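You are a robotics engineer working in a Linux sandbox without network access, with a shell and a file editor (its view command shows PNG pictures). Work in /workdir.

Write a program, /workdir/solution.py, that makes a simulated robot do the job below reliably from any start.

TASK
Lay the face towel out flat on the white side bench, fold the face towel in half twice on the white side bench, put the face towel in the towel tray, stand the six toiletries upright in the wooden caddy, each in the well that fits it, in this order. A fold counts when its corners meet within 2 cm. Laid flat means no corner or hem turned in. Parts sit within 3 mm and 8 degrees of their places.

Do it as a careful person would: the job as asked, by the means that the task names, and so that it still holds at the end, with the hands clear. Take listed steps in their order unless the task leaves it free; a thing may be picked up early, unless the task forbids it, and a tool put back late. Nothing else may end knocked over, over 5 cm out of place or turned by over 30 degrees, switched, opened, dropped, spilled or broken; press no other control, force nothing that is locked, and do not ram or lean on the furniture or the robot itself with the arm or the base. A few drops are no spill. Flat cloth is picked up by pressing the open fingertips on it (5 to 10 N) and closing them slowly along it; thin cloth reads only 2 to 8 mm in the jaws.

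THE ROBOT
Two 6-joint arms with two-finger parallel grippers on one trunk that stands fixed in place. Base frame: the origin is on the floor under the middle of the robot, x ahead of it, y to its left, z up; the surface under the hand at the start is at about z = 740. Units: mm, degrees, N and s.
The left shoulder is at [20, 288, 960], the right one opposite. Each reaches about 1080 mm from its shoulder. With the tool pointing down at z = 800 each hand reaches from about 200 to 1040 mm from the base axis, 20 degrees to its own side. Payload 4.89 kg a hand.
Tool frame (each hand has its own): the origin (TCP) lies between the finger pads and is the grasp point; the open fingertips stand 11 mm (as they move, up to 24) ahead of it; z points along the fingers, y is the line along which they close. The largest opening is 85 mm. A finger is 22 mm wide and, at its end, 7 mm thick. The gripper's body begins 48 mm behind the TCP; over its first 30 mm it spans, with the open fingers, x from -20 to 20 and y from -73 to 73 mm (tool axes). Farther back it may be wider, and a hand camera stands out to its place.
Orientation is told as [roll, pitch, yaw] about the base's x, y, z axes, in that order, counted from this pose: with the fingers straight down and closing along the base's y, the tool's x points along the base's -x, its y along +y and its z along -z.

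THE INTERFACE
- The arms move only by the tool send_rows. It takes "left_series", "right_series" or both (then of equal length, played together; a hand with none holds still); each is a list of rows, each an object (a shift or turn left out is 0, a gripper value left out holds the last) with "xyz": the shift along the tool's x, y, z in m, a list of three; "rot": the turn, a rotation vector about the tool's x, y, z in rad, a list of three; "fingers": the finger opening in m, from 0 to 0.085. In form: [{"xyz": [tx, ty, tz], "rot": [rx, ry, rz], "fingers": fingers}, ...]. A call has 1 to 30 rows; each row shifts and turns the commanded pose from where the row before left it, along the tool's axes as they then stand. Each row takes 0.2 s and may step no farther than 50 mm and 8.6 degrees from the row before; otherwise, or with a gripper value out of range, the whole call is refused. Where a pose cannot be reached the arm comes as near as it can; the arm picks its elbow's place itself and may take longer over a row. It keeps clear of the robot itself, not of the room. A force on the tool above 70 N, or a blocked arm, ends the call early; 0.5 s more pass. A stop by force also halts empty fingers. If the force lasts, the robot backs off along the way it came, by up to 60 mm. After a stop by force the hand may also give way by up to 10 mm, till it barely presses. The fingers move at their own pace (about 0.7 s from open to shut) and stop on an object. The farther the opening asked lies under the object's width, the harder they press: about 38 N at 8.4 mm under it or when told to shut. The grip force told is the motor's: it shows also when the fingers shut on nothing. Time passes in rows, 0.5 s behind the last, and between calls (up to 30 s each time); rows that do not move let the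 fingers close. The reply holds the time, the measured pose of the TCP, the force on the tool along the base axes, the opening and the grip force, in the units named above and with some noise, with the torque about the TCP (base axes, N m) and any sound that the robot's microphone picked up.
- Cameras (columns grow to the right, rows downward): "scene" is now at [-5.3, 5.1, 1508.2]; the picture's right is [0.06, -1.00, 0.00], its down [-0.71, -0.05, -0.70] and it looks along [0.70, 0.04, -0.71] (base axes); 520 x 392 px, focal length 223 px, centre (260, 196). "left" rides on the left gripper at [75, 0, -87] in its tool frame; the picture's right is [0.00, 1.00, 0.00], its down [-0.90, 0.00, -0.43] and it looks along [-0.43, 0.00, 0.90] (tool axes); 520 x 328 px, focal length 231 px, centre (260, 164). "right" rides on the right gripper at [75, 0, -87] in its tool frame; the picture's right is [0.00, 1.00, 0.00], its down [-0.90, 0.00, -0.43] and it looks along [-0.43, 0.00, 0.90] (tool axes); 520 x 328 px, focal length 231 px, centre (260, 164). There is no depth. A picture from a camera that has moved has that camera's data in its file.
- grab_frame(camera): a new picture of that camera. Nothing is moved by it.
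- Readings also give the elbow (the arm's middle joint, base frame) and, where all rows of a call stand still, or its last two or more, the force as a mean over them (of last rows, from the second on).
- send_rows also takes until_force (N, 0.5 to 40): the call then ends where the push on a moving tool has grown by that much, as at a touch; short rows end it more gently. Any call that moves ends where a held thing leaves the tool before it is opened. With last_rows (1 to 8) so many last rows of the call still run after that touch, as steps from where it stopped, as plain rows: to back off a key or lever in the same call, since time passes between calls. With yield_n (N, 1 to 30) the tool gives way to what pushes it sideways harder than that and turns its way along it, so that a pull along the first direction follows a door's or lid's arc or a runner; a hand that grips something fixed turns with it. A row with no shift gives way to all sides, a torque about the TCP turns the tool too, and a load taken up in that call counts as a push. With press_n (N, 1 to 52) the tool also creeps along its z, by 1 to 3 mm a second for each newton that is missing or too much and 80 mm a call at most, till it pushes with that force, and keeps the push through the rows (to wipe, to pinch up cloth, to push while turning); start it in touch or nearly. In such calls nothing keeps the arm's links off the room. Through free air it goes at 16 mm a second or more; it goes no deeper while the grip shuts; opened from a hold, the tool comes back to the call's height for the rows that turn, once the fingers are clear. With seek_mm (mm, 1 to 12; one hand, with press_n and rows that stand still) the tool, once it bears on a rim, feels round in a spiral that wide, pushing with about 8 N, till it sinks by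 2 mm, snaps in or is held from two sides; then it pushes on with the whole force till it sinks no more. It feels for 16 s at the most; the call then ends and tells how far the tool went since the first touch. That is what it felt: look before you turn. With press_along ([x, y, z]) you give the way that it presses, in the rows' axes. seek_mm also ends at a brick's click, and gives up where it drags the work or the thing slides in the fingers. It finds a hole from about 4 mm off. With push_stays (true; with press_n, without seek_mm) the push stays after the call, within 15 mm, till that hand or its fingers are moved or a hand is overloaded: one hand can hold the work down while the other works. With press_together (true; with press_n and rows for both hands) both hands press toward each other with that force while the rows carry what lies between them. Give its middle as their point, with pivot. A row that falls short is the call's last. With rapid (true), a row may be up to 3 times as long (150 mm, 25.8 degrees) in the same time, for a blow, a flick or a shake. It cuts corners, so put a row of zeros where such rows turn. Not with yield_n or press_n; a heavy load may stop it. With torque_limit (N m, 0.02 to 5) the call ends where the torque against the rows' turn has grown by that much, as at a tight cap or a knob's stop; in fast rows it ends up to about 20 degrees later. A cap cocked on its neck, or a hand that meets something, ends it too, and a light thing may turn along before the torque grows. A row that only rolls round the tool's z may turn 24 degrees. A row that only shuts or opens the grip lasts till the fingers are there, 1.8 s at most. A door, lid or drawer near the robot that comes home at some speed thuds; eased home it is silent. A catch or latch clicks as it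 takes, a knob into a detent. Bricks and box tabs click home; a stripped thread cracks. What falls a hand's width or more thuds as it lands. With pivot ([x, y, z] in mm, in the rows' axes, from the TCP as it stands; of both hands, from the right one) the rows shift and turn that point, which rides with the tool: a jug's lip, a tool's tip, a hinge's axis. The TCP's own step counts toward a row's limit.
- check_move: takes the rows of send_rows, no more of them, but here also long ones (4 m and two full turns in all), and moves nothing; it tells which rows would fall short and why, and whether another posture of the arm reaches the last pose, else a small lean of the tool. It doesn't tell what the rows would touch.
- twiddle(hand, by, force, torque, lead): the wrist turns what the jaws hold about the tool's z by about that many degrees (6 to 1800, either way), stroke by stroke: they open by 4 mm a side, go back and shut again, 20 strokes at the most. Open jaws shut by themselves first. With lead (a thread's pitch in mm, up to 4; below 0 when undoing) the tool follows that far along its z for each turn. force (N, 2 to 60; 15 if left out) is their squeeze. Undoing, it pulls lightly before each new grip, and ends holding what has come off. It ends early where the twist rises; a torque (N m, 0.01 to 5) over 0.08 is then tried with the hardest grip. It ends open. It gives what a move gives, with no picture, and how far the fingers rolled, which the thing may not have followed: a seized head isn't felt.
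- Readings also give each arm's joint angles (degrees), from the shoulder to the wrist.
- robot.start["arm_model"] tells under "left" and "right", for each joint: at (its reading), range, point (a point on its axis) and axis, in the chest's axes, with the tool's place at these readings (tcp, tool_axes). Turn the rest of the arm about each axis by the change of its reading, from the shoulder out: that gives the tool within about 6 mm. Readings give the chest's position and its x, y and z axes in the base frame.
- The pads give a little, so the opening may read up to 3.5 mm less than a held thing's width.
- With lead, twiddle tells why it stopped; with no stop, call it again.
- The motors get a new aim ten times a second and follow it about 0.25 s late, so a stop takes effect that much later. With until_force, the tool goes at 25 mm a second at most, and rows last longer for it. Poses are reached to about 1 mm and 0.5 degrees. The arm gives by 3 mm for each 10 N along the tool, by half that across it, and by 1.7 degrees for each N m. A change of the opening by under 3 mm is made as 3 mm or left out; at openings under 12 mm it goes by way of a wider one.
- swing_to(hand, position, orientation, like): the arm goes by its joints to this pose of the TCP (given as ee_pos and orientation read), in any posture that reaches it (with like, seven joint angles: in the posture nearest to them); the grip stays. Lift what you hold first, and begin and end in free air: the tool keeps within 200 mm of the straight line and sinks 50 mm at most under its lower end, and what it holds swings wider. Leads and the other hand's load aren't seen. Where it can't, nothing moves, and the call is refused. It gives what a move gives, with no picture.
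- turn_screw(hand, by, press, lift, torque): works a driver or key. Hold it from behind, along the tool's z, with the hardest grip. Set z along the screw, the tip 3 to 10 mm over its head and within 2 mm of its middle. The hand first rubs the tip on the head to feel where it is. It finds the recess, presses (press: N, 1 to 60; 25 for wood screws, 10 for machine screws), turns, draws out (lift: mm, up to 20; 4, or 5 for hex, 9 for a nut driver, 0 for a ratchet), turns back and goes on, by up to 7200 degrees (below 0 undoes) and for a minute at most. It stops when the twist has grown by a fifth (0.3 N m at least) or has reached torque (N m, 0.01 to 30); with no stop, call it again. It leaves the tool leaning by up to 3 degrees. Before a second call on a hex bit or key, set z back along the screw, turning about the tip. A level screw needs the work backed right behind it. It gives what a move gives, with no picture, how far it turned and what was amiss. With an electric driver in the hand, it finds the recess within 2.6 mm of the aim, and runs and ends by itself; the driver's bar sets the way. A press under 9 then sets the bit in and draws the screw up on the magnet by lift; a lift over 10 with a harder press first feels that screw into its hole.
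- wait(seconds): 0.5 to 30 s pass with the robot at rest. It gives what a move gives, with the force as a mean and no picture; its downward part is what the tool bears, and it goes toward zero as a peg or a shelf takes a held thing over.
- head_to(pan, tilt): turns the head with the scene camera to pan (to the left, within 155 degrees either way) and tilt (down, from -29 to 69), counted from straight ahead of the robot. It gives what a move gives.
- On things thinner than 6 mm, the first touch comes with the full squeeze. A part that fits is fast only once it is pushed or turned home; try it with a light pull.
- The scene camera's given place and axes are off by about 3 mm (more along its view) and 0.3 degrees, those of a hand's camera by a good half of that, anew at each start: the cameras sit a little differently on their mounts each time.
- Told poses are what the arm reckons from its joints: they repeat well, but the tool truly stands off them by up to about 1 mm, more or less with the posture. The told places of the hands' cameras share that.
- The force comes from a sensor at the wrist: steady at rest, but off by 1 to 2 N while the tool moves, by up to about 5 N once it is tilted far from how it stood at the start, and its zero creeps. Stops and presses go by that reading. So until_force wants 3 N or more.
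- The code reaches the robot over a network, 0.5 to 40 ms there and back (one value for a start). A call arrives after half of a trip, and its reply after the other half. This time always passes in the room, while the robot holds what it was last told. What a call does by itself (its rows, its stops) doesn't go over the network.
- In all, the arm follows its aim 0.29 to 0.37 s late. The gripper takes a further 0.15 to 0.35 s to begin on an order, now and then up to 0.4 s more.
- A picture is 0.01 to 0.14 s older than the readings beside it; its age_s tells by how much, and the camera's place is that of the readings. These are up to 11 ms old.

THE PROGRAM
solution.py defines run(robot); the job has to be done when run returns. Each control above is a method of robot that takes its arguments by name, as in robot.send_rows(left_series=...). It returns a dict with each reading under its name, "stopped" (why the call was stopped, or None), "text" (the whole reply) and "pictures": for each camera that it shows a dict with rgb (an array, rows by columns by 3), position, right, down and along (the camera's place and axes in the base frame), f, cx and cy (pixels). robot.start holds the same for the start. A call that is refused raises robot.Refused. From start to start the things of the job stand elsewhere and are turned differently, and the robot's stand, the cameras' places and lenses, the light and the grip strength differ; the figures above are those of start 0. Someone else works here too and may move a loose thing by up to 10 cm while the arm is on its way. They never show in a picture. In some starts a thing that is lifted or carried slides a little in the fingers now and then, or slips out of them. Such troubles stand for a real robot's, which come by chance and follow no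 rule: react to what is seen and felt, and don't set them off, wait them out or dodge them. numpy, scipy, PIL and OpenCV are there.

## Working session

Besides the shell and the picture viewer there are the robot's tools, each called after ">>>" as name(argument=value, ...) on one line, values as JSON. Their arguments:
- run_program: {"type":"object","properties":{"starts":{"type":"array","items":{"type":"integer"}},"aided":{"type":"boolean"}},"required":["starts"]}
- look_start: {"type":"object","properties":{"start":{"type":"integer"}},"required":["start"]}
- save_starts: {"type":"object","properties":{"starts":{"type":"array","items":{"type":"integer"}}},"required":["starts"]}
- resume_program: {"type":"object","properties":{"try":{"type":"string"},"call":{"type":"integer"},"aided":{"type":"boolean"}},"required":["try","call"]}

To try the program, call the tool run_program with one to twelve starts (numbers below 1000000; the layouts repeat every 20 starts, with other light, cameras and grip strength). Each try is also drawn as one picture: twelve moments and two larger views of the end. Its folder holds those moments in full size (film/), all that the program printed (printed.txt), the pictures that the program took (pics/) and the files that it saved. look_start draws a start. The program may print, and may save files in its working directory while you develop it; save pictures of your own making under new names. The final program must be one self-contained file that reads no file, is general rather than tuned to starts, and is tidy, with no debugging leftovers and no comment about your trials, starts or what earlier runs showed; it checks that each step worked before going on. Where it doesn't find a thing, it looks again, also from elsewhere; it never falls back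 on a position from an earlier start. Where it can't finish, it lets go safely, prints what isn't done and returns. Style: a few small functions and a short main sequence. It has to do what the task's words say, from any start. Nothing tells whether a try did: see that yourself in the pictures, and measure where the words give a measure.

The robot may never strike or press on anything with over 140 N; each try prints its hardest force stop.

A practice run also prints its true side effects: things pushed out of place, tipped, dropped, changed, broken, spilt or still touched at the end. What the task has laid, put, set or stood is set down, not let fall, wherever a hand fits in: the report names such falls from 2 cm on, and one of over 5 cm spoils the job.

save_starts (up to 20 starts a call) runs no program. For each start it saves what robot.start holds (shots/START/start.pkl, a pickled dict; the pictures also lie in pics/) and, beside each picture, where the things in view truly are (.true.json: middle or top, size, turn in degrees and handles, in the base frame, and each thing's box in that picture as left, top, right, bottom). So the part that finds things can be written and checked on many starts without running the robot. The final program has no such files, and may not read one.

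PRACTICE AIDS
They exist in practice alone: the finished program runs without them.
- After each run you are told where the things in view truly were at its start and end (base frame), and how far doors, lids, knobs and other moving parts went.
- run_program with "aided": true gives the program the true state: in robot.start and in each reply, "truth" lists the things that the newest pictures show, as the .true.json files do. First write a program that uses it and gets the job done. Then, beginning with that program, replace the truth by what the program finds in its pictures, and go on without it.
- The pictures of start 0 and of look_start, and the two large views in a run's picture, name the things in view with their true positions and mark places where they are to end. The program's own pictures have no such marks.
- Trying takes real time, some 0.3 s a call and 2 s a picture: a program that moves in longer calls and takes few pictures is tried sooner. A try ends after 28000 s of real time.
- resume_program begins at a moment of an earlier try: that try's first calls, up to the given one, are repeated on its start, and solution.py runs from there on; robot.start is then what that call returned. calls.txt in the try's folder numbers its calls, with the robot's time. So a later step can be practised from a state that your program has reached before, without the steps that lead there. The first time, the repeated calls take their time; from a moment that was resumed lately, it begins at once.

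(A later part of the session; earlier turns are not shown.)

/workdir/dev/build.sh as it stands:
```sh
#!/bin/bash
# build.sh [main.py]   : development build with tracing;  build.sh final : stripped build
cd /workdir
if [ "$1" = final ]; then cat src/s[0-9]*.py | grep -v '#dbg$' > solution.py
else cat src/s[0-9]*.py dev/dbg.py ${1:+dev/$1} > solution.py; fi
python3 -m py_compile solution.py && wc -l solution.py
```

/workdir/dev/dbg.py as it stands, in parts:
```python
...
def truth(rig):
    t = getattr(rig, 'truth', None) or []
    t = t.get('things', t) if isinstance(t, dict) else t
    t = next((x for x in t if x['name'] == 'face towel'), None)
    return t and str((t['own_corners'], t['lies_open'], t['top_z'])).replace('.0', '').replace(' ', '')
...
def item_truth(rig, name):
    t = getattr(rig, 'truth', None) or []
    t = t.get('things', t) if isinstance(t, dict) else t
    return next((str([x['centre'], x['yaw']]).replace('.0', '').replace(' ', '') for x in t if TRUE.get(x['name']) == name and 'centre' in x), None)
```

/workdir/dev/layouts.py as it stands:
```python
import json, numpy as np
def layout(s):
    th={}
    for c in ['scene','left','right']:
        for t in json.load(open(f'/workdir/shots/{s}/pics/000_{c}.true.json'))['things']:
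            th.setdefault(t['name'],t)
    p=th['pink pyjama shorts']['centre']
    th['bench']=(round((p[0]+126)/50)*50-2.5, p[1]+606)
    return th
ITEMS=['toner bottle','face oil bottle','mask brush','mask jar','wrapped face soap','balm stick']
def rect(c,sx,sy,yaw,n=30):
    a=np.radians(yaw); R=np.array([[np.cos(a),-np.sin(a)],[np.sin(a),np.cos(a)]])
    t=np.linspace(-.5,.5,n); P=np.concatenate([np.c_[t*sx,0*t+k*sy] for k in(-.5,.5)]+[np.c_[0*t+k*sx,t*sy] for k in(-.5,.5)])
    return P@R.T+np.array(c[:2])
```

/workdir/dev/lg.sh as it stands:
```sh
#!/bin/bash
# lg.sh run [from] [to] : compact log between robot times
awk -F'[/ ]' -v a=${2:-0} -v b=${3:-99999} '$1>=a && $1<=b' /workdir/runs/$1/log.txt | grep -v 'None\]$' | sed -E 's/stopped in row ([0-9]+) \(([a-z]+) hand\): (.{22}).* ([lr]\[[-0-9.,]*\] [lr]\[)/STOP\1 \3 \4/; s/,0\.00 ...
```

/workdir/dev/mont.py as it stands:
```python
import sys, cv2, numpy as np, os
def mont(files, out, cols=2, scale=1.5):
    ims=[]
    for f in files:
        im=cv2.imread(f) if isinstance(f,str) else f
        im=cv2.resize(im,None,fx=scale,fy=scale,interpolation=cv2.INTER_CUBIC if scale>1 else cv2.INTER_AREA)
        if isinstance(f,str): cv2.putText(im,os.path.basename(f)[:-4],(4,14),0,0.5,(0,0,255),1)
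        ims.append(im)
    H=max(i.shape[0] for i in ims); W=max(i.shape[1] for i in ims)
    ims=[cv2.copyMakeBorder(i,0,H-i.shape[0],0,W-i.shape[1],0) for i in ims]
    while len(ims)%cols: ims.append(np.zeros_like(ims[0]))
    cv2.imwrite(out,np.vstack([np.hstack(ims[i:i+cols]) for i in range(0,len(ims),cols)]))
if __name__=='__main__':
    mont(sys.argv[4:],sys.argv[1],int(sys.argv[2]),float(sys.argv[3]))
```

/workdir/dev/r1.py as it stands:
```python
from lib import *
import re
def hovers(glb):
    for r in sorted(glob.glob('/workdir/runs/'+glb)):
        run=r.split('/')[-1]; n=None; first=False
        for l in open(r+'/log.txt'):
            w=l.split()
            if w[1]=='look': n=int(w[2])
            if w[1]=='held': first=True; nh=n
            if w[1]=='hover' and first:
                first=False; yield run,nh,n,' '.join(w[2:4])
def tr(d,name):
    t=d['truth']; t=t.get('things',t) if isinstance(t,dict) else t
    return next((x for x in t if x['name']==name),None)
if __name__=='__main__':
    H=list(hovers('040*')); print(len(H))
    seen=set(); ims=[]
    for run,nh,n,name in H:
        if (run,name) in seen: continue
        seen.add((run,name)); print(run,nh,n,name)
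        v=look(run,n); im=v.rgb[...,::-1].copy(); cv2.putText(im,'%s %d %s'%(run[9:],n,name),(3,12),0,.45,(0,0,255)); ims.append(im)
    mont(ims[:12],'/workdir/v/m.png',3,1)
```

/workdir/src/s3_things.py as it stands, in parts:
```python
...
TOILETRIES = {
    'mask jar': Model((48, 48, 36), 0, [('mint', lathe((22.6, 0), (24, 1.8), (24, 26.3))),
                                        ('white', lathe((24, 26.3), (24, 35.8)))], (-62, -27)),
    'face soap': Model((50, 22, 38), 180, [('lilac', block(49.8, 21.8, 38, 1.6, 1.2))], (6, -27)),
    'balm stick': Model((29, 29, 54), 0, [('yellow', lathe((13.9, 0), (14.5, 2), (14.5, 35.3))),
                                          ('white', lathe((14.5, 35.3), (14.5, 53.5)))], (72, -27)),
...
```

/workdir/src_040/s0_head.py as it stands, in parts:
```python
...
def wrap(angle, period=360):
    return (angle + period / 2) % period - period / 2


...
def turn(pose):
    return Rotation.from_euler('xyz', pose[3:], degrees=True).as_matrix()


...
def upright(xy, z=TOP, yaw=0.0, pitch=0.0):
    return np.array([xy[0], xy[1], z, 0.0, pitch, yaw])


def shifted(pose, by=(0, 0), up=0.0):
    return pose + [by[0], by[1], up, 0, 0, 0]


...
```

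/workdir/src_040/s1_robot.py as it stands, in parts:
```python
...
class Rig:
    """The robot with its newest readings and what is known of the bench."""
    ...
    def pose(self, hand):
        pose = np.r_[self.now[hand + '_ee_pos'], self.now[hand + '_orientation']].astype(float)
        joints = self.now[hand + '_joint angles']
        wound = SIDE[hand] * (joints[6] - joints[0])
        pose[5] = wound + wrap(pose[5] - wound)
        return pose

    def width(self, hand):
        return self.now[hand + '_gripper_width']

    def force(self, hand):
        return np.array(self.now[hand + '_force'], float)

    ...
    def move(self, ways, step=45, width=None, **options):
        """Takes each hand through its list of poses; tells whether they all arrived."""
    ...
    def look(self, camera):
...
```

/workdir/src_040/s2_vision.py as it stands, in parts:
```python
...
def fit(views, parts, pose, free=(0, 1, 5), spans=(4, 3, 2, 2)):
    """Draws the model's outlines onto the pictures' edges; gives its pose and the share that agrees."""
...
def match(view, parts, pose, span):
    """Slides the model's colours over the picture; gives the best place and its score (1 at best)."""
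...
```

```bash
cd /workdir; grep -n "BEGIN" runs/041_start50/log.txt; dev/lg.sh 041_start50 | grep -E "plan|held|hover|lowered|caddy \[|inwell|aside|gripped" | grep -v "^[0-9]* find" | head -120
```

```text
79:69/105 BEGIN
18 gripped balm stick 29.2
19 held balm stick [16.7,-0.81,42.8] 0.68 0.54 [0.49,-0.50]
36 inwell balm stick 893 0.28 [[926,-245,754],-145]
48 inwell balm stick 0 0.00 [[926,-245,754],-145]
54 gripped face oil 27.9
55 held face oil [17.5,-1.1,43.8] 0.77 0.49 [-1.1,1.1]
69 inwell balm stick 0 0.00 [[926,-245,754],-145]
69 inwell face oil 0 0.00 [[950,-76,754],37]
90 plan balm stick 8.4 29 [919,-240,769,0,-35.0,-55.5]
104 gripped balm stick 28.3
105 held balm stick [-20.2,-0.77,31.7] 0.74 0.70 [0.16,-1.1]
120 aside [0.46,0.72,0.22,-0.40,0.10,-0.60] 28.3
124 inwell balm stick 0 0.00 [[692,-321,767],12]
133 plan mask jar 7.0 48 [992,-250,783,0,-16.0,0]
151 gripped mask jar 47.7
152 held mask jar [7.6,0.13,41.8] 0.94 0.89 [0.53,0.19]
159 hover mask jar 0.00 [0.00,0,0.12] 1.0 1.0
159 caddy [0.53,-1.2,0,0,0,-0.19] 0.97
163 lowered [0,0] [-0.78,-0.02,0.63] [0.00,0,-0.20]
166 inwell mask jar 3307 0.97 [[908,-498,767],-150]
166 plan face soap 7.7 22 [647,-478,785,0,-8.0,25.9]
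178 gripped face soap 22.1
179 held face soap [4.3,0.63,44.2] 0.95 0.93 [-0.00,-0.00]
187 hover face soap 0.00 [0.53,0.09,-8.0] 0.90 0.67
187 caddy [0.12,-0.01,0,0,0,-0.06] 0.87
190 lowered [0,0] [-0.48,-0.21,13.0] [-0.40,0.30,0.10]
193 lowered [1,0] [0.43,0.81,12.6] [0.20,0.20,0.40]
196 lowered [-1,0] [-0.30,-0.03,13.1] [0.00,0.40,0.20]
198 lowered [0,1] [-0.30,-0.21,13.3] [0.10,-0.10,-0.10]
200 lowered [0,-1] [0.34,-0.21,13.3] [0.30,0.30,0.80]
205 hover face soap 0.00 [0.24,0.07,-7.2] 0.86 0.61
205 caddy [0.04,-0.15,0,0,0,-0.02] 0.83
209 lowered [0,0] [0.04,0.20,0.92] [0.00,0.40,0.60]
213 inwell face soap 1842 0.96 [[975,-493,768],4]
213 plan face oil 8.6 28 [943,-78.5,769,0,-35.0,37.3]
223 gripped face oil 27.9
224 held face oil [-28.4,0.37,38.5] 0.45 0.24 [0.54,1.4]
240 aside [0.56,-0.03,-0.84,-0.10,-0.30,-0.20] 27.9
244 plan balm stick 6.0 29 [685,-320,785,0,-24.0,0]
257 gripped balm stick 28.3
258 held balm stick [12.3,0.16,43.9] 0.91 0.76 [0.70,-0.39]
266 hover balm stick 0.00 [3.5,0.10,-2.1] 0.82 0.71
266 caddy [-0.07,-0.00,0,0,0,-0.10] 0.94
269 lowered [0,0] [-0.04,0.48,10.9] [0.00,0.50,0.60]
272 lowered [1,0] [-0.44,0.18,10.9] [-0.10,-0.20,0.10]
275 lowered [-1,0] [0.35,-0.03,7.0] [0.10,0.30,0]
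278 lowered [0,1] [-0.35,-0.22,7.1] [-0.50,0.30,0.20]
281 lowered [0,-1] [0.06,-0.12,7.2] [-0.20,0.50,0.40]
290 inwell balm stick 1864 0.03 [[1065,-490,776],91]
290 plan toner bottle 8.6 36 [734,-415,791,0,0,0]
295 inwell balm stick 0 0.00 [[1065,-490,776],91]
301 gripped toner bottle 35.7
302 held toner bottle [-0.46,0.22,51.5] 0.99 0.73 [0.22,0.10]
308 hover toner bottle 0.00 [0.00,0,-0.06] 0.98 0.98
308 caddy [0.52,0.10,0,0,0,0.17] 1.0
311 lowered [0,0] [0.06,0.23,-0.45] [0.10,0.10,1.8]
315 inwell balm stick 0 0.00 [[1065,-490,776],91]
315 inwell toner bottle 2643 0.83 [[898,-440,791],175]
315 plan mask brush 6.8 22 [787,-249,785,0,-16.0,0]
319 inwell balm stick 0 0.00 [[1065,-490,776],91]
325 gripped mask brush 22.1
326 held mask brush [9.2,0.09,44.2] 0.84 0.43 [-0.07,0.05]
334 hover mask brush 0.00 [0.00,0,-0.23] 0.76 0.76
334 caddy [-0.21,-0.31,0,0,0,-0.15] 0.93
338 lowered [0,0] [-0.18,-0.03,0.03] [-0.40,0.30,1.9]
341 inwell mask brush 1855 0.87 [[1031,-432,788],-11]
341 plan face oil 8.0 28 [890,-289,784,0,-8.0,-0.10]
351 gripped face oil 27.9
352 held face oil [3.8,0.01,43.2] 0.69 0.56 [0.24,0.24]
359 hover face oil 0.00 [-1.5,-0.10,0.40] 1.0 0.87
359 caddy [0.31,0.17,0,0,0,0.17] 1.0
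361 lowered [0,0] [0.20,-0.28,15.8] [-0.10,0.50,0.70]
363 lowered [1,0] [0.02,0.44,15.8] [0.00,-0.10,0.60]
366 lowered [-1,0] [-0.11,-0.20,2.7] [-0.40,0.20,0.50]
370 inwell face oil 1524 0.96 [[964,-436,786],94]
370 plan balm stick -101 29 [1077,-502,769,0,0,-177]
376 plan balm stick -107 29 [1076,-500,769,0,0,3.6]
379 plan balm stick -108 29 [1076,-500,769,0,0,4.4]
381 plan balm stick -108 29 [1077,-500,769,0,0,4.2]
383 plan balm stick -109 29 [1077,-501,769,0,0,4.4]
385 plan balm stick -110 29 [1078,-501,769,0,0,3.4]
388 plan balm stick -112 29 [1080,-503,769,0,0,12.1]
390 plan balm stick -112 29 [1080,-503,769,0,0,11.1]
392 inwell balm stick 1365 0.08 [[1065,-490,776],91]
392 plan balm stick -99.8 29 [1076,-502,769,0,0,176]
396 inwell balm stick 521 0.23 [[1065,-490,776],91]
396 plan balm stick -99.8 29 [1076,-502,769,0,0,176]
399 inwell balm stick 1349 0.14 [[1065,-490,776],91]
399 plan balm stick -99.8 29 [1076,-502,769,0,0,176]
401 inwell balm stick 1654 0.11 [[1065,-490,776],91]
401 plan balm stick -99.8 29 [1076,-502,769,0,0,176]
405 inwell balm stick 1681 0.07 [[1065,-490,776],91]
405 plan balm stick -105 29 [1080,-493,769,0,0,177]
407 inwell balm stick 1689 0.06 [[1065,-490,776],91]
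407 plan balm stick -105 29 [1080,-492,769,0,0,177]
409 inwell balm stick 1706 0.06 [[1065,-490,776],91]
409 plan balm stick -104 29 [1080,-491,769,0,0,178]
412 inwell balm stick 1602 0.05 [[1065,-490,776],91]
412 plan balm stick -104 29 [1080,-489,769,0,0,-176]
417 inwell balm stick 2075 0.20 [[1065,-490,776],91]
417 plan balm stick -99.8 29 [1074,-501,769,0,0,177]
422 inwell balm stick 123 0.15 [[1065,-490,776],91]
422 plan balm stick -99.8 29 [1074,-501,769,0,0,177]
424 inwell balm stick 1418 0.13 [[1065,-490,776],91]
424 plan balm stick -99.8 29 [1074,-501,769,0,0,177]
427 inwell balm stick 1669 0.12 [[1065,-490,776],91]
427 plan balm stick -103 29 [1079,-496,769,0,0,178]
430 inwell balm stick 1678 0.06 [[1065,-490,776],91]
430 plan balm stick -105 29 [1080,-491,769,0,0,178]
433 inwell balm stick 1645 0.05 [[1065,-490,776],91]
433 plan balm stick -105 29 [1080,-489,769,0,0,-177]
438 inwell balm stick 2053 0.20 [[1065,-490,776],91]
```

```bash
cd /workdir; dev/lg.sh 041_start50 262 292; grep -n -E "^(25[0-9]|26[0-9]|27[0-9])" runs/041_start50/calls.txt | head -3; head -5 runs/041_start50/calls.txt | cut -c1-250
```

```text
263 move None r[1034,-489,856,0,-24.1,0] r[0.60,-0.09,-0.93]
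265 move None r[1034,-489,821,0,-24.1,0] r[-0.20,-0.09,0.47]
266 look 38 right
266 hover balm stick 0.00 [3.5,0.10,-2.1] 0.82 0.71
266 caddy [-0.07,-0.00,0,0,0,-0.10] 0.94
267 move None r[1030,-489,813,0,-24.1,-0.30] r[-0.14,0.18,-0.49]
269 move STOP6 the force on the tool  r[1030,-489,794,0,-24.1,-0.30] r[-0.04,0.48,12.4]
269 lowered [0,0] [-0.04,0.48,10.9] [0.00,0.50,0.60]
270 move None r[1031,-489,813,0,-24.1,-0.30] r[-0.04,0.18,-0.39]
272 move STOP6 the force on the tool  r[1031,-489,794,0,-24.1,-0.30] r[-0.44,0.18,12.4]
272 lowered [1,0] [-0.44,0.18,10.9] [-0.10,-0.20,0.10]
273 move None r[1029,-489,813,0,-24.1,-0.30] r[0.25,0.17,0.21]
275 move STOP7 the force on the tool  r[1029,-489,794,0,-24.1,-0.30] r[0.35,-0.03,8.5]
275 lowered [-1,0] [0.35,-0.03,7.0] [0.10,0.30,0]
276 move None r[1030,-488,813,0,-24.1,-0.30] r[0.25,-0.32,0.01]
278 move STOP7 the force on the tool  r[1030,-488,794,0,-24.1,-0.30] r[-0.35,-0.22,8.6]
278 lowered [0,1] [-0.35,-0.22,7.1] [-0.50,0.30,0.20]
279 move None r[1030,-491,813,0,-24.1,-0.30] r[-0.04,-0.02,-0.69]
281 move STOP8 the force on the tool  r[1030,-491,794,0,-24.1,-0.30] r[0.06,-0.12,8.7]
281 lowered [0,-1] [0.06,-0.12,7.2] [-0.20,0.50,0.40]
281 travel 21.8 3
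283 move None r[1034,-489,856,0,-24.1,0] r[-0.09,0.74,-0.33]
285 move None r[1034,-489,821,0,-24.1,0] r[0.31,-0.66,0.47]
289 move None r[1034,-490,897,0,-24.1,-0.30] r[0.20,0.90,0]
290 look 39 right
290 find balm stick [0.33,[1051,-490,754,0,90.0,0.55]]
290 inwell balm stick 1864 0.03 [[1065,-490,776],91]
290 order [-101,[toner bottle,mask brush,face oil,balm stick]] 16
290 plan toner bottle 8.6 36 [734,-415,791,0,0,0]
290 travel 22.1 1
250:250 392.7 s wait
251:251 392.7 s grab_frame
252:252 394.4 s send_rows
1 0.0 s grab_frame
2 1.7 s send_rows
3 1.8 s grab_frame
4 1.8 s grab_frame
5 2.9 s send_rows
```

```bash
cd /workdir; awk '$2>=275 && $2<=291' runs/041_start50/calls.txt | cut -c1-200; cat > /tmp/a.py <<'E'
import sys; sys.path.insert(0,'/workdir/dev')
from r1 import *
ims=[]
for n in (37,38,39):
    v=look('041_start50',n); print(n,v.d['last']['right_gripper_width'], tr(v.d,'balm stick')); ims.append(v.rgb[...,::-1].copy())
mont(ims,'/workdir/v/m.png',3,1)
E
cd dev; python3 /tmp/a.py; cat ../runs/041_start50/printed.txt | tail -20 | cut -c1-600
```

```text
161 275.0 s send_rows
162 276.3 s send_rows
163 278.3 s send_rows
164 279.5 s send_rows
165 281.6 s send_rows
166 283.3 s send_rows
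167 285.3 s send_rows
168 286.4 s wait
169 287.6 s send_rows
170 289.0 s send_rows
171 290.1 s wait
172 290.1 s grab_frame
37 28.3 {'name': 'balm stick', 'centre': [692.0, -322.0, 767.0], 'size': [29.0, 29.0, 54.0], 'yaw': 11.0, 'tilt': 0, 'foot_top_z': [740.0, 794.0]}
38 28.3 {'name': 'balm stick', 'centre': [1041.0, -489.0, 804.0], 'size': [29.0, 29.0, 54.0], 'yaw': 11.0, 'tilt': 0, 'foot_top_z': [777.0, 831.0]}
39 36.3 {'name': 'balm stick', 'centre': [1065.0, -490.0, 776.0], 'size': [29.0, 29.0, 54.0], 'yaw': 91.0, 'tilt': 90, 'foot_top_z': [759.0, 793.0]}
not in the caddy: balm stick
```

View /workdir/v/m.png

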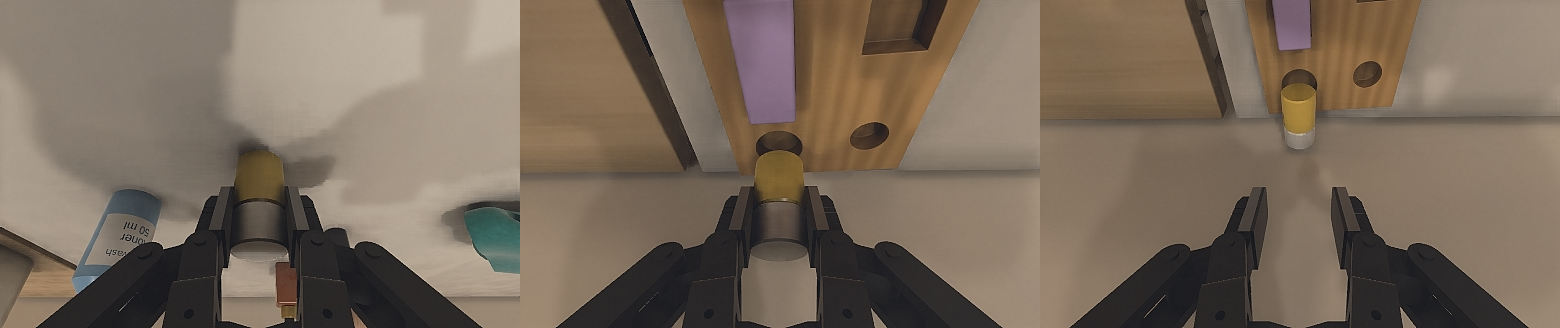

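```bash
cd /workdir; cat > dev/m_x.py <<'E'
def CYCLE(*a): return False
def run(robot):
    rig = Rig(robot); _RIG[0] = rig
    print(robot.start['text'][:300])
    rig.look('right'); print(rig.width('right'), [x for x in rig.truth if x['name']=='balm stick'] if not isinstance(rig.truth, dict) else [x for x in rig.truth['things'] if x['name']=='balm stick'])
    p = rig.pose('right')
    for dz in (10, 20, 35, 50):
        rig.move({'right': [shifted(p, up=dz)]}, step=25); print(rig.now['stopped'], rig.width('right'), rig.now['text'][-200:])
        rig.look('right'); print(item_truth(rig, 'balm stick'))
E
dev/build.sh m_x.py
```

```text
1493 solution.py
```

>>> resume_program(try="041_start50", call=165, aided=true)

```text
start 50: the program ran to its end; ended at 285 s after 9 calls; force stops 0; side effects: fc balm is still touched; picture: runs/042_start50/film.png
truly, at the start (base frame, mm): face towel middle [755.0, -46.0, 762.0], its own corners [[835.0, 39.0, 744.0], [767.0, -82.0, 743.0], [831.0, -65.0, 751.0], [647.0, 58.0, 743.0]], 24% lying open; white side bench top [848.0, -60.0, 740.0], turned 90.0 degrees; towel tray top [842.0, 270.0, 744.0], turned -88.0 degrees; wooden caddy middle [968.0, -467.0, 751.0], turned 4.0 degrees; toner bottle middle [734.0, -399.0, 782.0], turned -139.0 degrees; face oil bottle middle [786.0, -501.0, 777.0], turned -141.0 degrees; mask brush middle [792.0, -250.0, 779.0], turned 4.0 degrees; mask jar middle [998.0, -251.0, 758.0], turned -150.0 degrees; wrapped face soap middle [650.0, -478.0, 759.0], turned 25.0 degrees; balm stick middle [721.0, -255.0, 767.0], turned 110.0 degrees; pink pyjama shorts middle [721.0, -666.0, 781.0], its own corners (two of the hem, then the upper outer ends) [[677.0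, -651.0, 745.0], [685.0, -762.0, 746.0], [798.0, -766.0, 745.0], [821.0, -637.0, 747.0]], the middle of its top edge [750.0, -732.0, 745.0], 17% lying open
truly, at the end (base frame, mm): face towel middle [755.0, -46.0, 762.0], its own corners [[835.0, 39.0, 744.0], [767.0, -82.0, 743.0], [831.0, -65.0, 751.0], [647.0, 58.0, 743.0]], 24% lying open; towel tray top [842.0, 270.0, 744.0], turned -88.0 degrees; wooden caddy middle [968.0, -467.0, 751.0], turned 4.0 degrees; toner bottle middle [736.0, -415.0, 782.0], turned -140.0 degrees; face oil bottle middle [892.0, -288.0, 777.0], turned 90.0 degrees; mask brush middle [792.0, -250.0, 779.0], turned 4.0 degrees; mask jar middle [908.0, -498.0, 767.0], turned -150.0 degrees; wrapped face soap middle [975.0, -493.0, 768.0], turned 4.0 degrees; balm stick middle [1062.0, -490.0, 827.0], turned 69.0 degrees; pink pyjama shorts middle [721.0, -666.0, 781.0], its own corners (two of the hem, then the upper outer ends) [[677.0, -651.0, 745.0], [685.0, -762.0, 746.0], [798.0, -766.0, 745.0], [821.0, -637.0, 747.0]], the middle of its top edge [750.0, -732.0, 745.0], 17% lying open; washing basket middle [725.0, -686.0, 780.0], turned -90.0 degrees
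truly, parts that move: light switch rocker turns from -7 (shut) to 7 (open) degrees: 7 at the start, 7 to 7 on the way, 7 at the end; brown carton left top flap turns from 90 (shut) to 0 (open) degrees: 0 at the start, 0 to 0 on the way, 0 at the end; brown carton left wall turns from 90 (shut) to 0 (open) degrees: 2 at the start, 2 to 2 on the way, 2 at the end; brown carton left bottom flap turns from 90 (shut) to 0 (open) degrees: 0 at the start, 0 to 0 on the way, 0 at the end
clock: 281.6
left_ee_pos: [500.9, 470.5, 1048.2]
left_orientation: [0.2, -0.4, -0.1]
left_force: [0.0, -0.2, -0.9]
left_torque: [0.02, 0.0, 0.01]
left_gripper_width: 85.3
left_grip_force: 0.0
left_joint angles: [-24.1, -8.1, 0.0, 111.6, 103.9, 90.0, -24.2]
left_elbow: [8.1, 389.0, 1381.1]
right_ee_p
24.8 [{'name': 'balm stick', 'centre': [1062.0, -490.0, 777.0], 'size': [29.0, 29.0, 54.0], 'yaw': 69.0, 'tilt': 85, 'foot_top_z': [757.0, 796.0]}]
None 24.8 1109.0]
right joints allow a turn about the tool's z of: [180.0, -160.0]
chest position: [0.1, -0.1, 959.9]
chest axes: [[1.0, 0.0, 0.0], [0.0, 1.0, 0.0], [0.0, 0.0, 1.0]]
head pan, tilt: [-3.1, 42.9]
[[1062,-490,787],69]
None 24.8 1114.1]
right joints allow a turn about the tool's z of: [180.0, -160.0]
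chest position: [0.1, -0.1, 959.9]
chest axes: [[1.0, 0.0, 0.0], [0.0, 1.0, 0.0], [0.0, 0.0, 1.0]]
head pan, tilt: [-3.1, 42.9]
[[1062,-490,796],69]
None 24.8 1120.1]
right joints allow a turn about the tool's z of: [180.0, -160.0]
chest position: [0.1, -0.1, 959.9]
chest axes: [[1.0, 0.0, 0.0], [0.0, 1.0, 0.0], [0.0, 0.0, 1.0]]
head pan, tilt: [-3.1, 42.9]
[[1062,-490,812],69]
None 24.8 1126.0]
right joints allow a turn about the tool's z of: [180.0, -160.0]
chest position: [0.1, -0.1, 959.9]
chest axes: [[1.0, 0.0, 0.0], [0.0, 1.0, 0.0], [0.0, 0.0, 1.0]]
head pan, tilt: [-3.1, 42.9]
[[1062,-490,827],69]
```

```bash
cd /workdir/dev; cat r2.py; cat > r11.py <<'E'
from lib import *
from r1 import tr
import re
INV={'toner bottle':'toner bottle','face oil':'face oil bottle','mask brush':'mask brush','mask jar':'mask jar','face soap':'wrapped face soap','balm stick':'balm stick'}
def all_hovers(glb, tmax=700):
    for r in sorted(glob.glob('/workdir/runs/'+glb)):
        run=r.split('/')[-1]; n=None; cur=None
        for l in open(r+'/log.txt'):
            w=l.split()
            if int(w[0].split('/')[0])>tmax: break
            if w[1]=='look': n=int(w[2])
            if w[1]=='held': nh=n; k=0
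            if w[1]=='hover':
                if cur: yield cur
                cur=dict(run=run,nh=nh,n=n,name=' '.join(w[2:4]),k=k,est=w[5],low=[]); k+=1
            if w[1]=='lowered' and cur: cur['low'].append(w[3].split(',')[2][:-1])
        if cur: yield cur
def base_of(h):
    """held base in camera axes"""
    v=look(h['run'],h['nh']); name=h['name']; d=v.d
    rest=look(h['run'],h['nh']).d['things'].get(name); tool=v.tool['right']
    twist=90*round((rest[5]-tool[5])/90); parts=TOILETRIES[name].parts
    pose,ag=fit([v],parts,np.r_[rest[:5],tool[5]+twist],(0,1))
    return v.axes@(pose[:3]-v.eye), twist, ag*match(v,parts,pose,1)[1]
if __name__=='__main__':
  for h in all_hovers('041*'):
    if len(h['low'])==1 and h['k']==0 and abs(eval(h['est'])[2])<1: continue
    v=look(h['run'],h['n']); name=h['name']; parts=TOILETRIES[name].parts
    base,twist,s0=base_of(h); b=v.eye+base@v.axes; pose=upright(b,b[2],v.tool['right'][5]+twist); R=turn(upright((0,0),yaw=v.tool['right'][5]))
    t=tr(v.d,INV[name]); err=(np.array(t['centre'])-[0,0,TOILETRIES[name].size[2]/2]-b)@R
    opts=[fit([v],parts,shifted(pose,up=-s),(2,)) for s in range(0,25,3)]
    sc=[a*match(v,parts,p,1)[1]/s0 for p,a in opts]; k=int(np.argmax(sc))
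    print(h['run'][9:],h['n'],name[-5:],'k',h['k'],'p%.0f y%.0f'%tuple(v.tool['right'][4:6]),'true',err,'tilt',t['tilt'],'dyaw',round(wrap(t['yaw']-pose[5],90)),'est',h['est'],'zonly %.1f %.2f (k0 %.2f)'%(opts[k][0][2]-b[2],sc[k],sc[0]),' '.join(h['low']))
E
python3 r11.py | awk '!/^76/ || c++<8'
```

```text
from r1 import *
def held_of(run,nh,name):
    v=look(run,nh); tool=v.tool['right']; t=tr(v.d,[k for k,x in NM.items() if x==name][0] if name in NM.values() else name)
    w=v.d['last']['right_gripper_width']; width=min(TOILETRIES[name].size[:2],key=lambda s:abs(s-w))
    twist=turn(upright((0,0),yaw=90*(width!=TOILETRIES[name].size[1])))
    parts=[(c,s@twist.T) for c,s in TOILETRIES[name].parts]
    stand=v.d['things'].get(name)
    if stand is None: stand=upright(t['centre'])
    pose,ag=fit([v],parts,upright(stand,stand[2],tool[5]),(0,1))
    return parts,v.axes@(pose[:3]-v.eye),ag
NM={'face oil bottle':'face oil','wrapped face soap':'face soap'}
if __name__=='__main__':
  cnt={}
  for run,nh,n,name in hovers('040*'):
    cnt[run,name]=cnt.get((run,name),0)+1
    if cnt[run,name]>3: continue
    v=look(run,n)
    if v.d['last']['right_gripper_width']<5: continue
    parts,base,ag=held_of(run,nh,name)
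    b=v.eye+base@v.axes; pose=upright(b,b[2],v.tool['right'][5])
    things=v.d['things']; hid=[placed(np.vstack([s for _,s in parts]),pose)]+[body(k,p) for k,p in things.items() if k in TOILETRIES]
    u=v.without(hid); c=things['caddy']; t=tr(v.d,'wooden caddy')
    f,a=fit([u],MODELS['caddy'].parts,c,(0,1,5),(7,4,3,2,2))
    P,N=edges(u,MODELS['caddy'].parts,f,u.hidden)
    w=TOILETRIES[name].well
    print(run[9:],n,name[-5:],'n',len(P),'ag %.2f'%a,'match %.2f'%match(u,MODELS['caddy'].parts,f,1)[1],'shown %.2f'%shown(u,'caddy',f),'chg',(f-c)[[0,1,5]],'vs truth',t and np.r_[f[:2]-(t.get('centre') or t['top'])[:2],wrap(f[5]-t['yaw'],180)],'well-base',(placed([*w,0],f)-b)[:2]@turn(pose)[:2,:2])
50 30  soap k 0 p-8 y4 true [ 0.6  0.2 -7.8] tilt 1 dyaw 0 est [0.53,0.09,-8.0] zonly -7.1 1.02 (k0 0.67) 13.0 12.6 13.1 13.3 13.3
50 31  soap k 1 p-8 y4 true [ 0.7  0.3 -7.6] tilt 0 dyaw 0 est [0.24,0.07,-7.2] zonly -7.0 1.02 (k0 0.62) 0.92
50 38 stick k 0 p-24 y-0 true [ 0.8  0.4 -0. ] tilt 0 dyaw 11 est [3.5,0.10,-2.1] zonly 0.3 0.80 (k0 0.75) 10.9 10.9 7.0 7.1 7.2
50 50 e oil k 0 p-8 y4 true [ 1.1  0.6 -2.1] tilt 1 dyaw 0 est [-1.5,-0.10,0.40] zonly -1.2 0.87 (k0 0.81) 15.8 15.8 2.7
61 51 e oil k 0 p-0 y-19 true [ 0.5  0.3 -2.6] tilt 0 dyaw 0 est [0.00,0.00,-1.9] zonly -1.9 0.86 (k0 0.83) 0.05
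61 59 ottle k 0 p-24 y-45 true [-0.3  0.9 -5.3] tilt 0 dyaw 34 est [0.64,-0.40,-5.7] zonly -5.3 1.07 (k0 1.06) -0.31
76 33 stick k 0 p-8 y0 true [ 1.2 -0.  -0.1] tilt 0 dyaw 40 est [3.6,-0.19,-4.1] zonly 0.2 0.66 (k0 0.62) 8.8 9.0 8.9 9.1 8.8
76 34 stick k 1 p-8 y-0 true [ 0.7 -0.1  0.6] tilt 0 dyaw 40 est [3.5,-0.16,-3.9] zonly 0.2 0.70 (k0 0.65) 9.1 9.2 9.1 8.9 8.9
76 35 stick k 2 p-8 y0 true [0.1 0.5 0.2] tilt 0 dyaw 40 est [4.1,-0.10,-4.7] zonly 0.0 0.64 (k0 0.64) 8.3 8.2 8.2 8.4 8.3
76 36 stick k 3 p-8 y0 true [0.6 0.5 0.1] tilt 0 dyaw 40 est [3.7,-0.13,-4.3] zonly -0.0 0.70 (k0 0.70) 8.3 8.4 8.2 8.2 8.4
76 40 stick k 0 p-8 y0 true [ 1.  -0.1  0.6] tilt 0 dyaw 40 est [3.5,-0.02,-4.0] zonly 0.3 0.74 (k0 0.74) 8.7 8.7 8.6 8.7 8.7
76 41 stick k 1 p-8 y0 true [0.2 0.5 0.7] tilt 0 dyaw 40 est [3.8,-0.08,-4.5] zonly 0.1 0.69 (k0 0.67) 8.2 8.2 8.3 8.2 8.2
76 42 stick k 2 p-8 y0 true [1.  0.7 0.9] tilt 1 dyaw 39 est [3.2,0.08,-3.3] zonly 0.6 0.72 (k0 0.71) 9.2 9.1 9.2 9.2 9.3
76 43 stick k 3 p-8 y0 true [0.5 0.1 0.7] tilt 0 dyaw 39 est [3.6,0.04,-4.0] zonly 0.4 0.74 (k0 0.74) 8.9 8.7 8.7 8.8 8.6
97 53 e oil k 0 p-0 y30 true [ 0.2 -0.7 -0.2] tilt 0 dyaw 0 est [0.66,0.84,-1.3] zonly 0.3 0.75 (k0 0.75) 
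97 55 e oil k 1 p0 y30 true [ 0.7 -0.3 -0.1] tilt 0 dyaw 0 est [0.63,0.81,-1.1] zonly 0.4 0.78 (k0 0.74) 11.9 11.9 11.8 11.9 11.8
97 56 e oil k 2 p0 y30 true [ 0.5 -0.3 -2.5] tilt 0 dyaw 0 est [0.57,0.87,-4.0] zonly -2.3 0.72 (k0 0.72) -0.91
```

```bash
cd /workdir; grep -rl seek_mm src* dev runs/*/ --include=*.py 2>/dev/null | head; ls runs/041_start50 | head -20; for r in runs/0*; do if grep -q seek $r/calls.txt 2>/dev/null; then echo $r; fi; done | head; cat runs/*/log.txt | grep -E " lowered \[0,0\]" | awk '{print $4}' | tr -d '[]' | awk -F, '{printf "%s,%s,%s ", $1,$2,$3}' | head -c 2500
```

```text
runs/012_start20/solution.py
runs/012_start23/solution.py
runs/012_start28/solution.py
runs/012_start30/solution.py
calls.txt
film
film.png
log.txt
look_000_scene.pkl
look_001_left.pkl
look_002_right.pkl
look_003_left.pkl
look_004_right.pkl
look_005_left.pkl
look_006_right.pkl
look_007_right.pkl
look_008_right.pkl
look_009_right.pkl
look_010_right.pkl
look_011_right.pkl
look_012_left.pkl
look_013_right.pkl
look_014_right.pkl
look_015_right.pkl
-0.54,0.00,-0.40 -0.45,-0.91,0.17 -0.09,-0.64,13.0 0.39,0.54,13.0 0.52,-0.05,12.9 -0.15,-0.08,13.0 -0.58,-0.01,13.0 -0.02,0.01,13.2 0.61,-0.30,12.8 0.54,-0.17,0.18 0.27,0.28,-0.66 0.72,-0.16,0.12 0.55,-0.42,-0.08 0.44,-0.06,-0.24 -0.59,0.26,15.6 0.31,0.40,15.8 0.01,-0.00,15.6 -0.42,-0.27,0.15 0.03,0.08,0.33 -0.07,-0.06,-0.01 -0.28,0.10,0.23 -0.05,0.03,-0.12 0.47,-0.44,0.14 -0.46,0.22,2.2 0.10,-0.09,-0.11 0.53,0.27,-0.12 0.25,0.33,0.12 -0.12,-0.33,-0.06 0.03,-0.26,-0.10 0.50,-0.41,-0.11 -0.15,0.19,0.10 0.09,0.48,0.07 0.09,-0.12,0.06 -0.28,0.64,-0.02 -0.10,0.37,0.07 -0.60,0.41,12.3 0.23,0.29,0.11 0.64,0.08,11.9 0.49,-0.32,-0.13 0.16,0.81,-0.06 -0.10,-0.02,0.47 0.27,-0.37,10.9 0.13,0.18,0.18 0.29,0.46,-0.40 0.60,0.17,-0.04 0.41,0.42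,0.06 0.09,-0.61,13.1 -0.15,-0.26,13.2 -0.20,-0.36,0.18 -0.16,-0.05,0.28 -0.35,-0.87,0.31 -0.15,-0.46,-0.24 0.10,-0.04,-0.27 0.43,-0.29,-0.09 0.45,-0.22,-0.47 -0.13,-0.13,11.3 0.42,0.63,12.6 0.13,-0.17,-0.04 0.20,-0.30,11.3 -0.33,-0.06,-0.31 0.32,-0.30,-0.09 0.25,-0.03,-0.35 0.77,0.51,-0.24 0.53,-0.73,1.9 0.06,-0.87,1.6 -0.36,0.62,0.21 0.18,-0.17,-0.07 0.28,0.14,-0.33 0.02,0.02,-0.34 -0.20,-0.64,0.20 -0.26,-0.29,0.09 0.24,0.14,-0.45 -0.15,-0.22,-0.48 0.36,0.16,0.00 0.13,0.15,-0.29 -0.21,0.48,11.2 -0.07,0.03,11.8 -0.16,0.39,12.0 -0.04,0.01,1.9 -0.11,-0.13,-0.41 -0.28,-0.17,0.07 0.18,0.39,-0.49 -0.44,0.14,0.07 -0.28,-0.13,0.02 0.14,-0.23,12.8 0.11,0.27,0.07 -0.54,-0.86,-0.10 0.18,0.02,13.2 0.24,-0.52,13.1 -0.02,-0.04,-0.06 -0.19,0.21,0.43 -0.08,0.21,0.18 0.38,-0.55,13.0 0.42,0.19,0.08 0.67,-0.09,13.0 -0.38,0.24,0.25 0.05,0.27,0.18 0.04,0.32,-0.24 -0.17,-0.04,0.51 -0.39,0.02,13.3 -0.26,-0.22,12.8 0.47,-0.10,13.0 -0.38,-0.20,-0.14 -0.49,0.05,-0.07 0.24,0.61,-0.17 -0.11,0.04,-0.17 0.27,-0.18,-0.33 0.26,-0.79,13.1 0.47,0.54,-0.53 -0.51,0.09,0.79 0.16,0.33,0.33 -0.04,-0.13,0.16 -0.17,0.11,2.9 0.10,-0.40,0.29 -0.01,0.45,-0.18 0.34,0.29,0.22 -0.04,0.15,0.01 -0.57,-0.53,0.23 0.12,-0.07,-0.05 0.35,0.18,0.07 -0.21,-0.14,-0.35 0.31,0.11,-0.06 0.04,-0.06,0.32 0.61,0.10,0.09 0.22,0.64,0.16 0.62,-0.30,0.03 -0.42,-0.08,0.31 -0.17,0.22,-0.19 0.31,-0.89,-0.03 0.31,0.48,-0.08 -1.2,-0.36,0.35 -0.78,-0.02,0.63 -0.48,-0.21,13.0 0.04,0.20,0.92 -0.04,0.48,10.9 0.06,0.23,-0.45 -0.18,-0.03,0.03 0.20,-0.28,15.8 0.16,-0.34,0.19 0.51,0.29,0.30 0.33,0.51,-0.61 -0.54,-0.15,0.05 -0.09,0.22,0.13 0.16,0.30,-0.31 -0.07,0.43,-0.17 -0.32,-0.29,8.8 -0.08,-0.37,9.1 -0.57,0.10,8.3 -0.48,0.14,8.3 0.14,-0.21,8.7 0.13,-0.18,8.2 0.03,-0.00,9.2 0.03,-0.21,8.9 -0.29,-0.17,8.9 0
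```

```bash
cd /workdir; cat > dev/m_x.py <<'E'
def CYCLE(*a): return False
def run(robot):
    rig = Rig(robot); _RIG[0] = rig
    def show():
        rig.look('right'); t = rig.truth; t = t.get('things', t) if isinstance(t, dict) else t
        x = [x for x in t if x['name']=='balm stick'][0]
        print(rig.now['clock'], rig.pose('right')[:3], rig.width('right'), rig.force('right'), x['centre'], x['tilt'], x['foot_top_z'])
    show(); p = rig.pose('right')
    for dz in (-4, -6, -7, -8, -9, -10):
        rig.move({'right': [shifted(p, up=dz)]}, step=2.5, until_force=4); print(rig.now['stopped']); show()
E
dev/build.sh m_x.py
```

```text
1494 solution.py
```

>>> resume_program(try="041_start50", call=160, aided=true)

```text
start 50: the program ran to its end; ended at 279 s after 13 calls; force stops 0; side effects: fc balm is still touched; picture: runs/043_start50/film.png
truly, at the start (base frame, mm): face towel middle [755.0, -46.0, 762.0], its own corners [[835.0, 39.0, 744.0], [767.0, -82.0, 743.0], [831.0, -65.0, 751.0], [647.0, 58.0, 743.0]], 24% lying open; white side bench top [848.0, -60.0, 740.0], turned 90.0 degrees; towel tray top [842.0, 270.0, 744.0], turned -88.0 degrees; wooden caddy middle [968.0, -467.0, 751.0], turned 4.0 degrees; toner bottle middle [734.0, -399.0, 782.0], turned -139.0 degrees; face oil bottle middle [786.0, -501.0, 777.0], turned -141.0 degrees; mask brush middle [792.0, -250.0, 779.0], turned 4.0 degrees; mask jar middle [998.0, -251.0, 758.0], turned -150.0 degrees; wrapped face soap middle [650.0, -478.0, 759.0], turned 25.0 degrees; balm stick middle [721.0, -255.0, 767.0], turned 110.0 degrees; pink pyjama shorts middle [721.0, -666.0, 781.0], its own corners (two of the hem, then the upper outer ends) [[677.0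, -651.0, 745.0], [685.0, -762.0, 746.0], [798.0, -766.0, 745.0], [821.0, -637.0, 747.0]], the middle of its top edge [750.0, -732.0, 745.0], 17% lying open
truly, at the end (base frame, mm): face towel middle [755.0, -46.0, 762.0], its own corners [[835.0, 39.0, 744.0], [767.0, -82.0, 743.0], [831.0, -65.0, 751.0], [647.0, 58.0, 743.0]], 24% lying open; towel tray top [842.0, 270.0, 744.0], turned -88.0 degrees; wooden caddy middle [968.0, -467.0, 751.0], turned 4.0 degrees; toner bottle middle [736.0, -415.0, 782.0], turned -140.0 degrees; face oil bottle middle [892.0, -288.0, 777.0], turned 90.0 degrees; mask brush middle [792.0, -250.0, 779.0], turned 4.0 degrees; mask jar middle [908.0, -498.0, 767.0], turned -150.0 degrees; wrapped face soap middle [975.0, -493.0, 768.0], turned 4.0 degrees; balm stick middle [1065.0, -488.0, 781.0], turned 30.0 degrees; pink pyjama shorts middle [721.0, -666.0, 781.0], its own corners (two of the hem, then the upper outer ends) [[677.0, -651.0, 745.0], [685.0, -762.0, 746.0], [798.0, -766.0, 745.0], [821.0, -637.0, 747.0]], the middle of its top edge [750.0, -732.0, 745.0], 17% lying open; washing basket middle [725.0, -686.0, 780.0], turned -90.0 degrees
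truly, parts that move: light switch rocker turns from -7 (shut) to 7 (open) degrees: 7 at the start, 7 to 7 on the way, 7 at the end; brown carton left top flap turns from 90 (shut) to 0 (open) degrees: 0 at the start, 0 to 0 on the way, 0 at the end; brown carton left wall turns from 90 (shut) to 0 (open) degrees: 2 at the start, 2 to 2 on the way, 2 at the end; brown carton left bottom flap turns from 90 (shut) to 0 (open) degrees: 0 at the start, 0 to 0 on the way, 0 at the end
273.1 [1029.5 -489.1  812.9] 28.3 [-0.3  0.1 -1.3] [1037.0, -489.0, 795.0] 0 [768.0, 822.0]
None
274.3 [1029.4 -489.2  808.8] 28.3 [-0.3  0.6 -1.2] [1037.0, -489.0, 791.0] 0 [764.0, 818.0]
None
275.2 [1029.7 -489.1  806.5] 27.3 [-0.6  0.3 -0.7] [1059.0, -489.0, 776.0] 89 [759.0, 794.0]
None
276.1 [1029.3 -489.3  806.7] 0.0 [-1.5  0.1  0.3] [1064.0, -488.0, 780.0] 68 [754.0, 806.0]
None
277.0 [1029.5 -489.4  806.2] 0.0 [-1.8  0.1  2.7] [1065.0, -488.0, 781.0] 66 [754.0, 808.0]
None
277.9 [1029.4 -489.4  806.1] 0.0 [-2.6  0.3  5.5] [1065.0, -488.0, 781.0] 65 [754.0, 808.0]
stopped in row 2 (right hand): the force on the tool changed by as much as was asked; the commanded pose now lies on the row's line, as far along as the tool got
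279.0 [1029.5 -489.3  806.3] 0.0 [-0.6  0.3  0.4] [1065.0, -488.0, 781.0] 66 [754.0, 807.0]
```

```bash
cd /workdir; cat > dev/m_x.py <<'E'
def CYCLE(*a): return False
def run(robot):
    rig = Rig(robot); _RIG[0] = rig
    def show():
        rig.look('right'); t = rig.truth; t = t.get('things', t) if isinstance(t, dict) else t
        x = [x for x in t if x['name']=='balm stick'][0]
        print(rig.now['clock'], rig.pose('right')[:3], rig.width('right'), rig.force('right'), x['centre'], x['tilt'], x['foot_top_z'])
    p = rig.pose('right')
    for dz in (-2, -4, -2, -4, -4.5, -5, -5.5, -6, -6.5, -7, -8):
        rig.move({'right': [shifted(p, up=dz)]}, step=2.5, until_force=4); show()
E
dev/build.sh m_x.py
```

```text
1494 solution.py
```

>>> resume_program(try="041_start50", call=160, aided=true)

```text
start 50: the program ran to its end; ended at 283 s after 22 calls; force stops 0; side effects: fc balm is still touched; picture: runs/044_start50/film.png
truly, at the start (base frame, mm): face towel middle [755.0, -46.0, 762.0], its own corners [[835.0, 39.0, 744.0], [767.0, -82.0, 743.0], [831.0, -65.0, 751.0], [647.0, 58.0, 743.0]], 24% lying open; white side bench top [848.0, -60.0, 740.0], turned 90.0 degrees; towel tray top [842.0, 270.0, 744.0], turned -88.0 degrees; wooden caddy middle [968.0, -467.0, 751.0], turned 4.0 degrees; toner bottle middle [734.0, -399.0, 782.0], turned -139.0 degrees; face oil bottle middle [786.0, -501.0, 777.0], turned -141.0 degrees; mask brush middle [792.0, -250.0, 779.0], turned 4.0 degrees; mask jar middle [998.0, -251.0, 758.0], turned -150.0 degrees; wrapped face soap middle [650.0, -478.0, 759.0], turned 25.0 degrees; balm stick middle [721.0, -255.0, 767.0], turned 110.0 degrees; pink pyjama shorts middle [721.0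, -666.0, 781.0], its own corners (two of the hem, then the upper outer ends) [[677.0, -651.0, 745.0], [685.0, -762.0, 746.0], [798.0, -766.0, 745.0], [821.0, -637.0, 747.0]], the middle of its top edge [750.0, -732.0, 745.0], 17% lying open
truly, at the end (base frame, mm): face towel middle [755.0, -46.0, 762.0], its own corners [[835.0, 39.0, 744.0], [767.0, -82.0, 743.0], [831.0, -65.0, 751.0], [647.0, 58.0, 743.0]], 24% lying open; towel tray top [842.0, 270.0, 744.0], turned -88.0 degrees; wooden caddy middle [968.0, -467.0, 751.0], turned 4.0 degrees; toner bottle middle [736.0, -415.0, 782.0], turned -140.0 degrees; face oil bottle middle [892.0, -288.0, 777.0], turned 90.0 degrees; mask brush middle [792.0, -250.0, 779.0], turned 4.0 degrees; mask jar middle [908.0, -498.0, 767.0], turned -150.0 degrees; wrapped face soap middle [975.0, -493.0, 768.0], turned 4.0 degrees; balm stick middle [1037.0, -489.0, 789.0], turned 11.0 degrees; pink pyjama shorts middle [721.0, -666.0, 781.0], its own corners (two of the hem, then the upper outer ends) [[677.0, -651.0, 745.0], [685.0, -762.0, 746.0], [798.0, -766.0, 745.0], [821.0, -637.0, 747.0]], the middle of its top edge [750.0, -732.0, 745.0], 17% lying open; washing basket middle [725.0, -686.0, 780.0], turned -90.0 degrees
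274.0 [1029.5 -489.3  810.8] 28.3 [-0.3  0.  -0.8] [1037.0, -489.0, 793.0] 0 [766.0, 820.0]
274.9 [1029.5 -489.3  808.5] 28.3 [-0.4  0.1 -1.1] [1037.0, -489.0, 791.0] 0 [764.0, 818.0]
275.8 [1029.7 -489.2  811.1] 28.3 [-0.1 -0.2 -1.2] [1037.0, -489.0, 794.0] 0 [766.0, 821.0]
276.8 [1029.7 -489.3  808.9] 28.3 [ 0.1  0.4 -1. ] [1037.0, -489.0, 791.0] 0 [764.0, 818.0]
277.7 [1029.7 -489.3  809. ] 28.3 [ 0.1  0.4 -1. ] [1037.0, -489.0, 791.0] 0 [764.0, 819.0]
278.6 [1028.5 -488.3  806.7] 28.3 [-0.1  0.3 -1.2] [1036.0, -488.0, 789.0] 0 [762.0, 816.0]
279.5 [1029.8 -489.4  807.8] 28.3 [-0.2  0.3 -1. ] [1037.0, -489.0, 790.0] 0 [763.0, 818.0]
280.4 [1029.7 -489.6  806.8] 28.3 [ 0.   0.5 -1. ] [1037.0, -489.0, 789.0] 0 [762.0, 816.0]
281.3 [1030.  -488.6  806.8] 28.3 [-0.2  0.2 -0.6] [1037.0, -488.0, 789.0] 0 [762.0, 816.0]
282.2 [1029.  -489.4  806.8] 28.3 [-0.2  0.8  1.2] [1036.0, -489.0, 789.0] 0 [762.0, 816.0]
283.1 [1029.6 -489.3  806.5] 28.3 [-1.6  0.6  4.7] [1037.0, -489.0, 789.0] 0 [762.0, 816.0]
```

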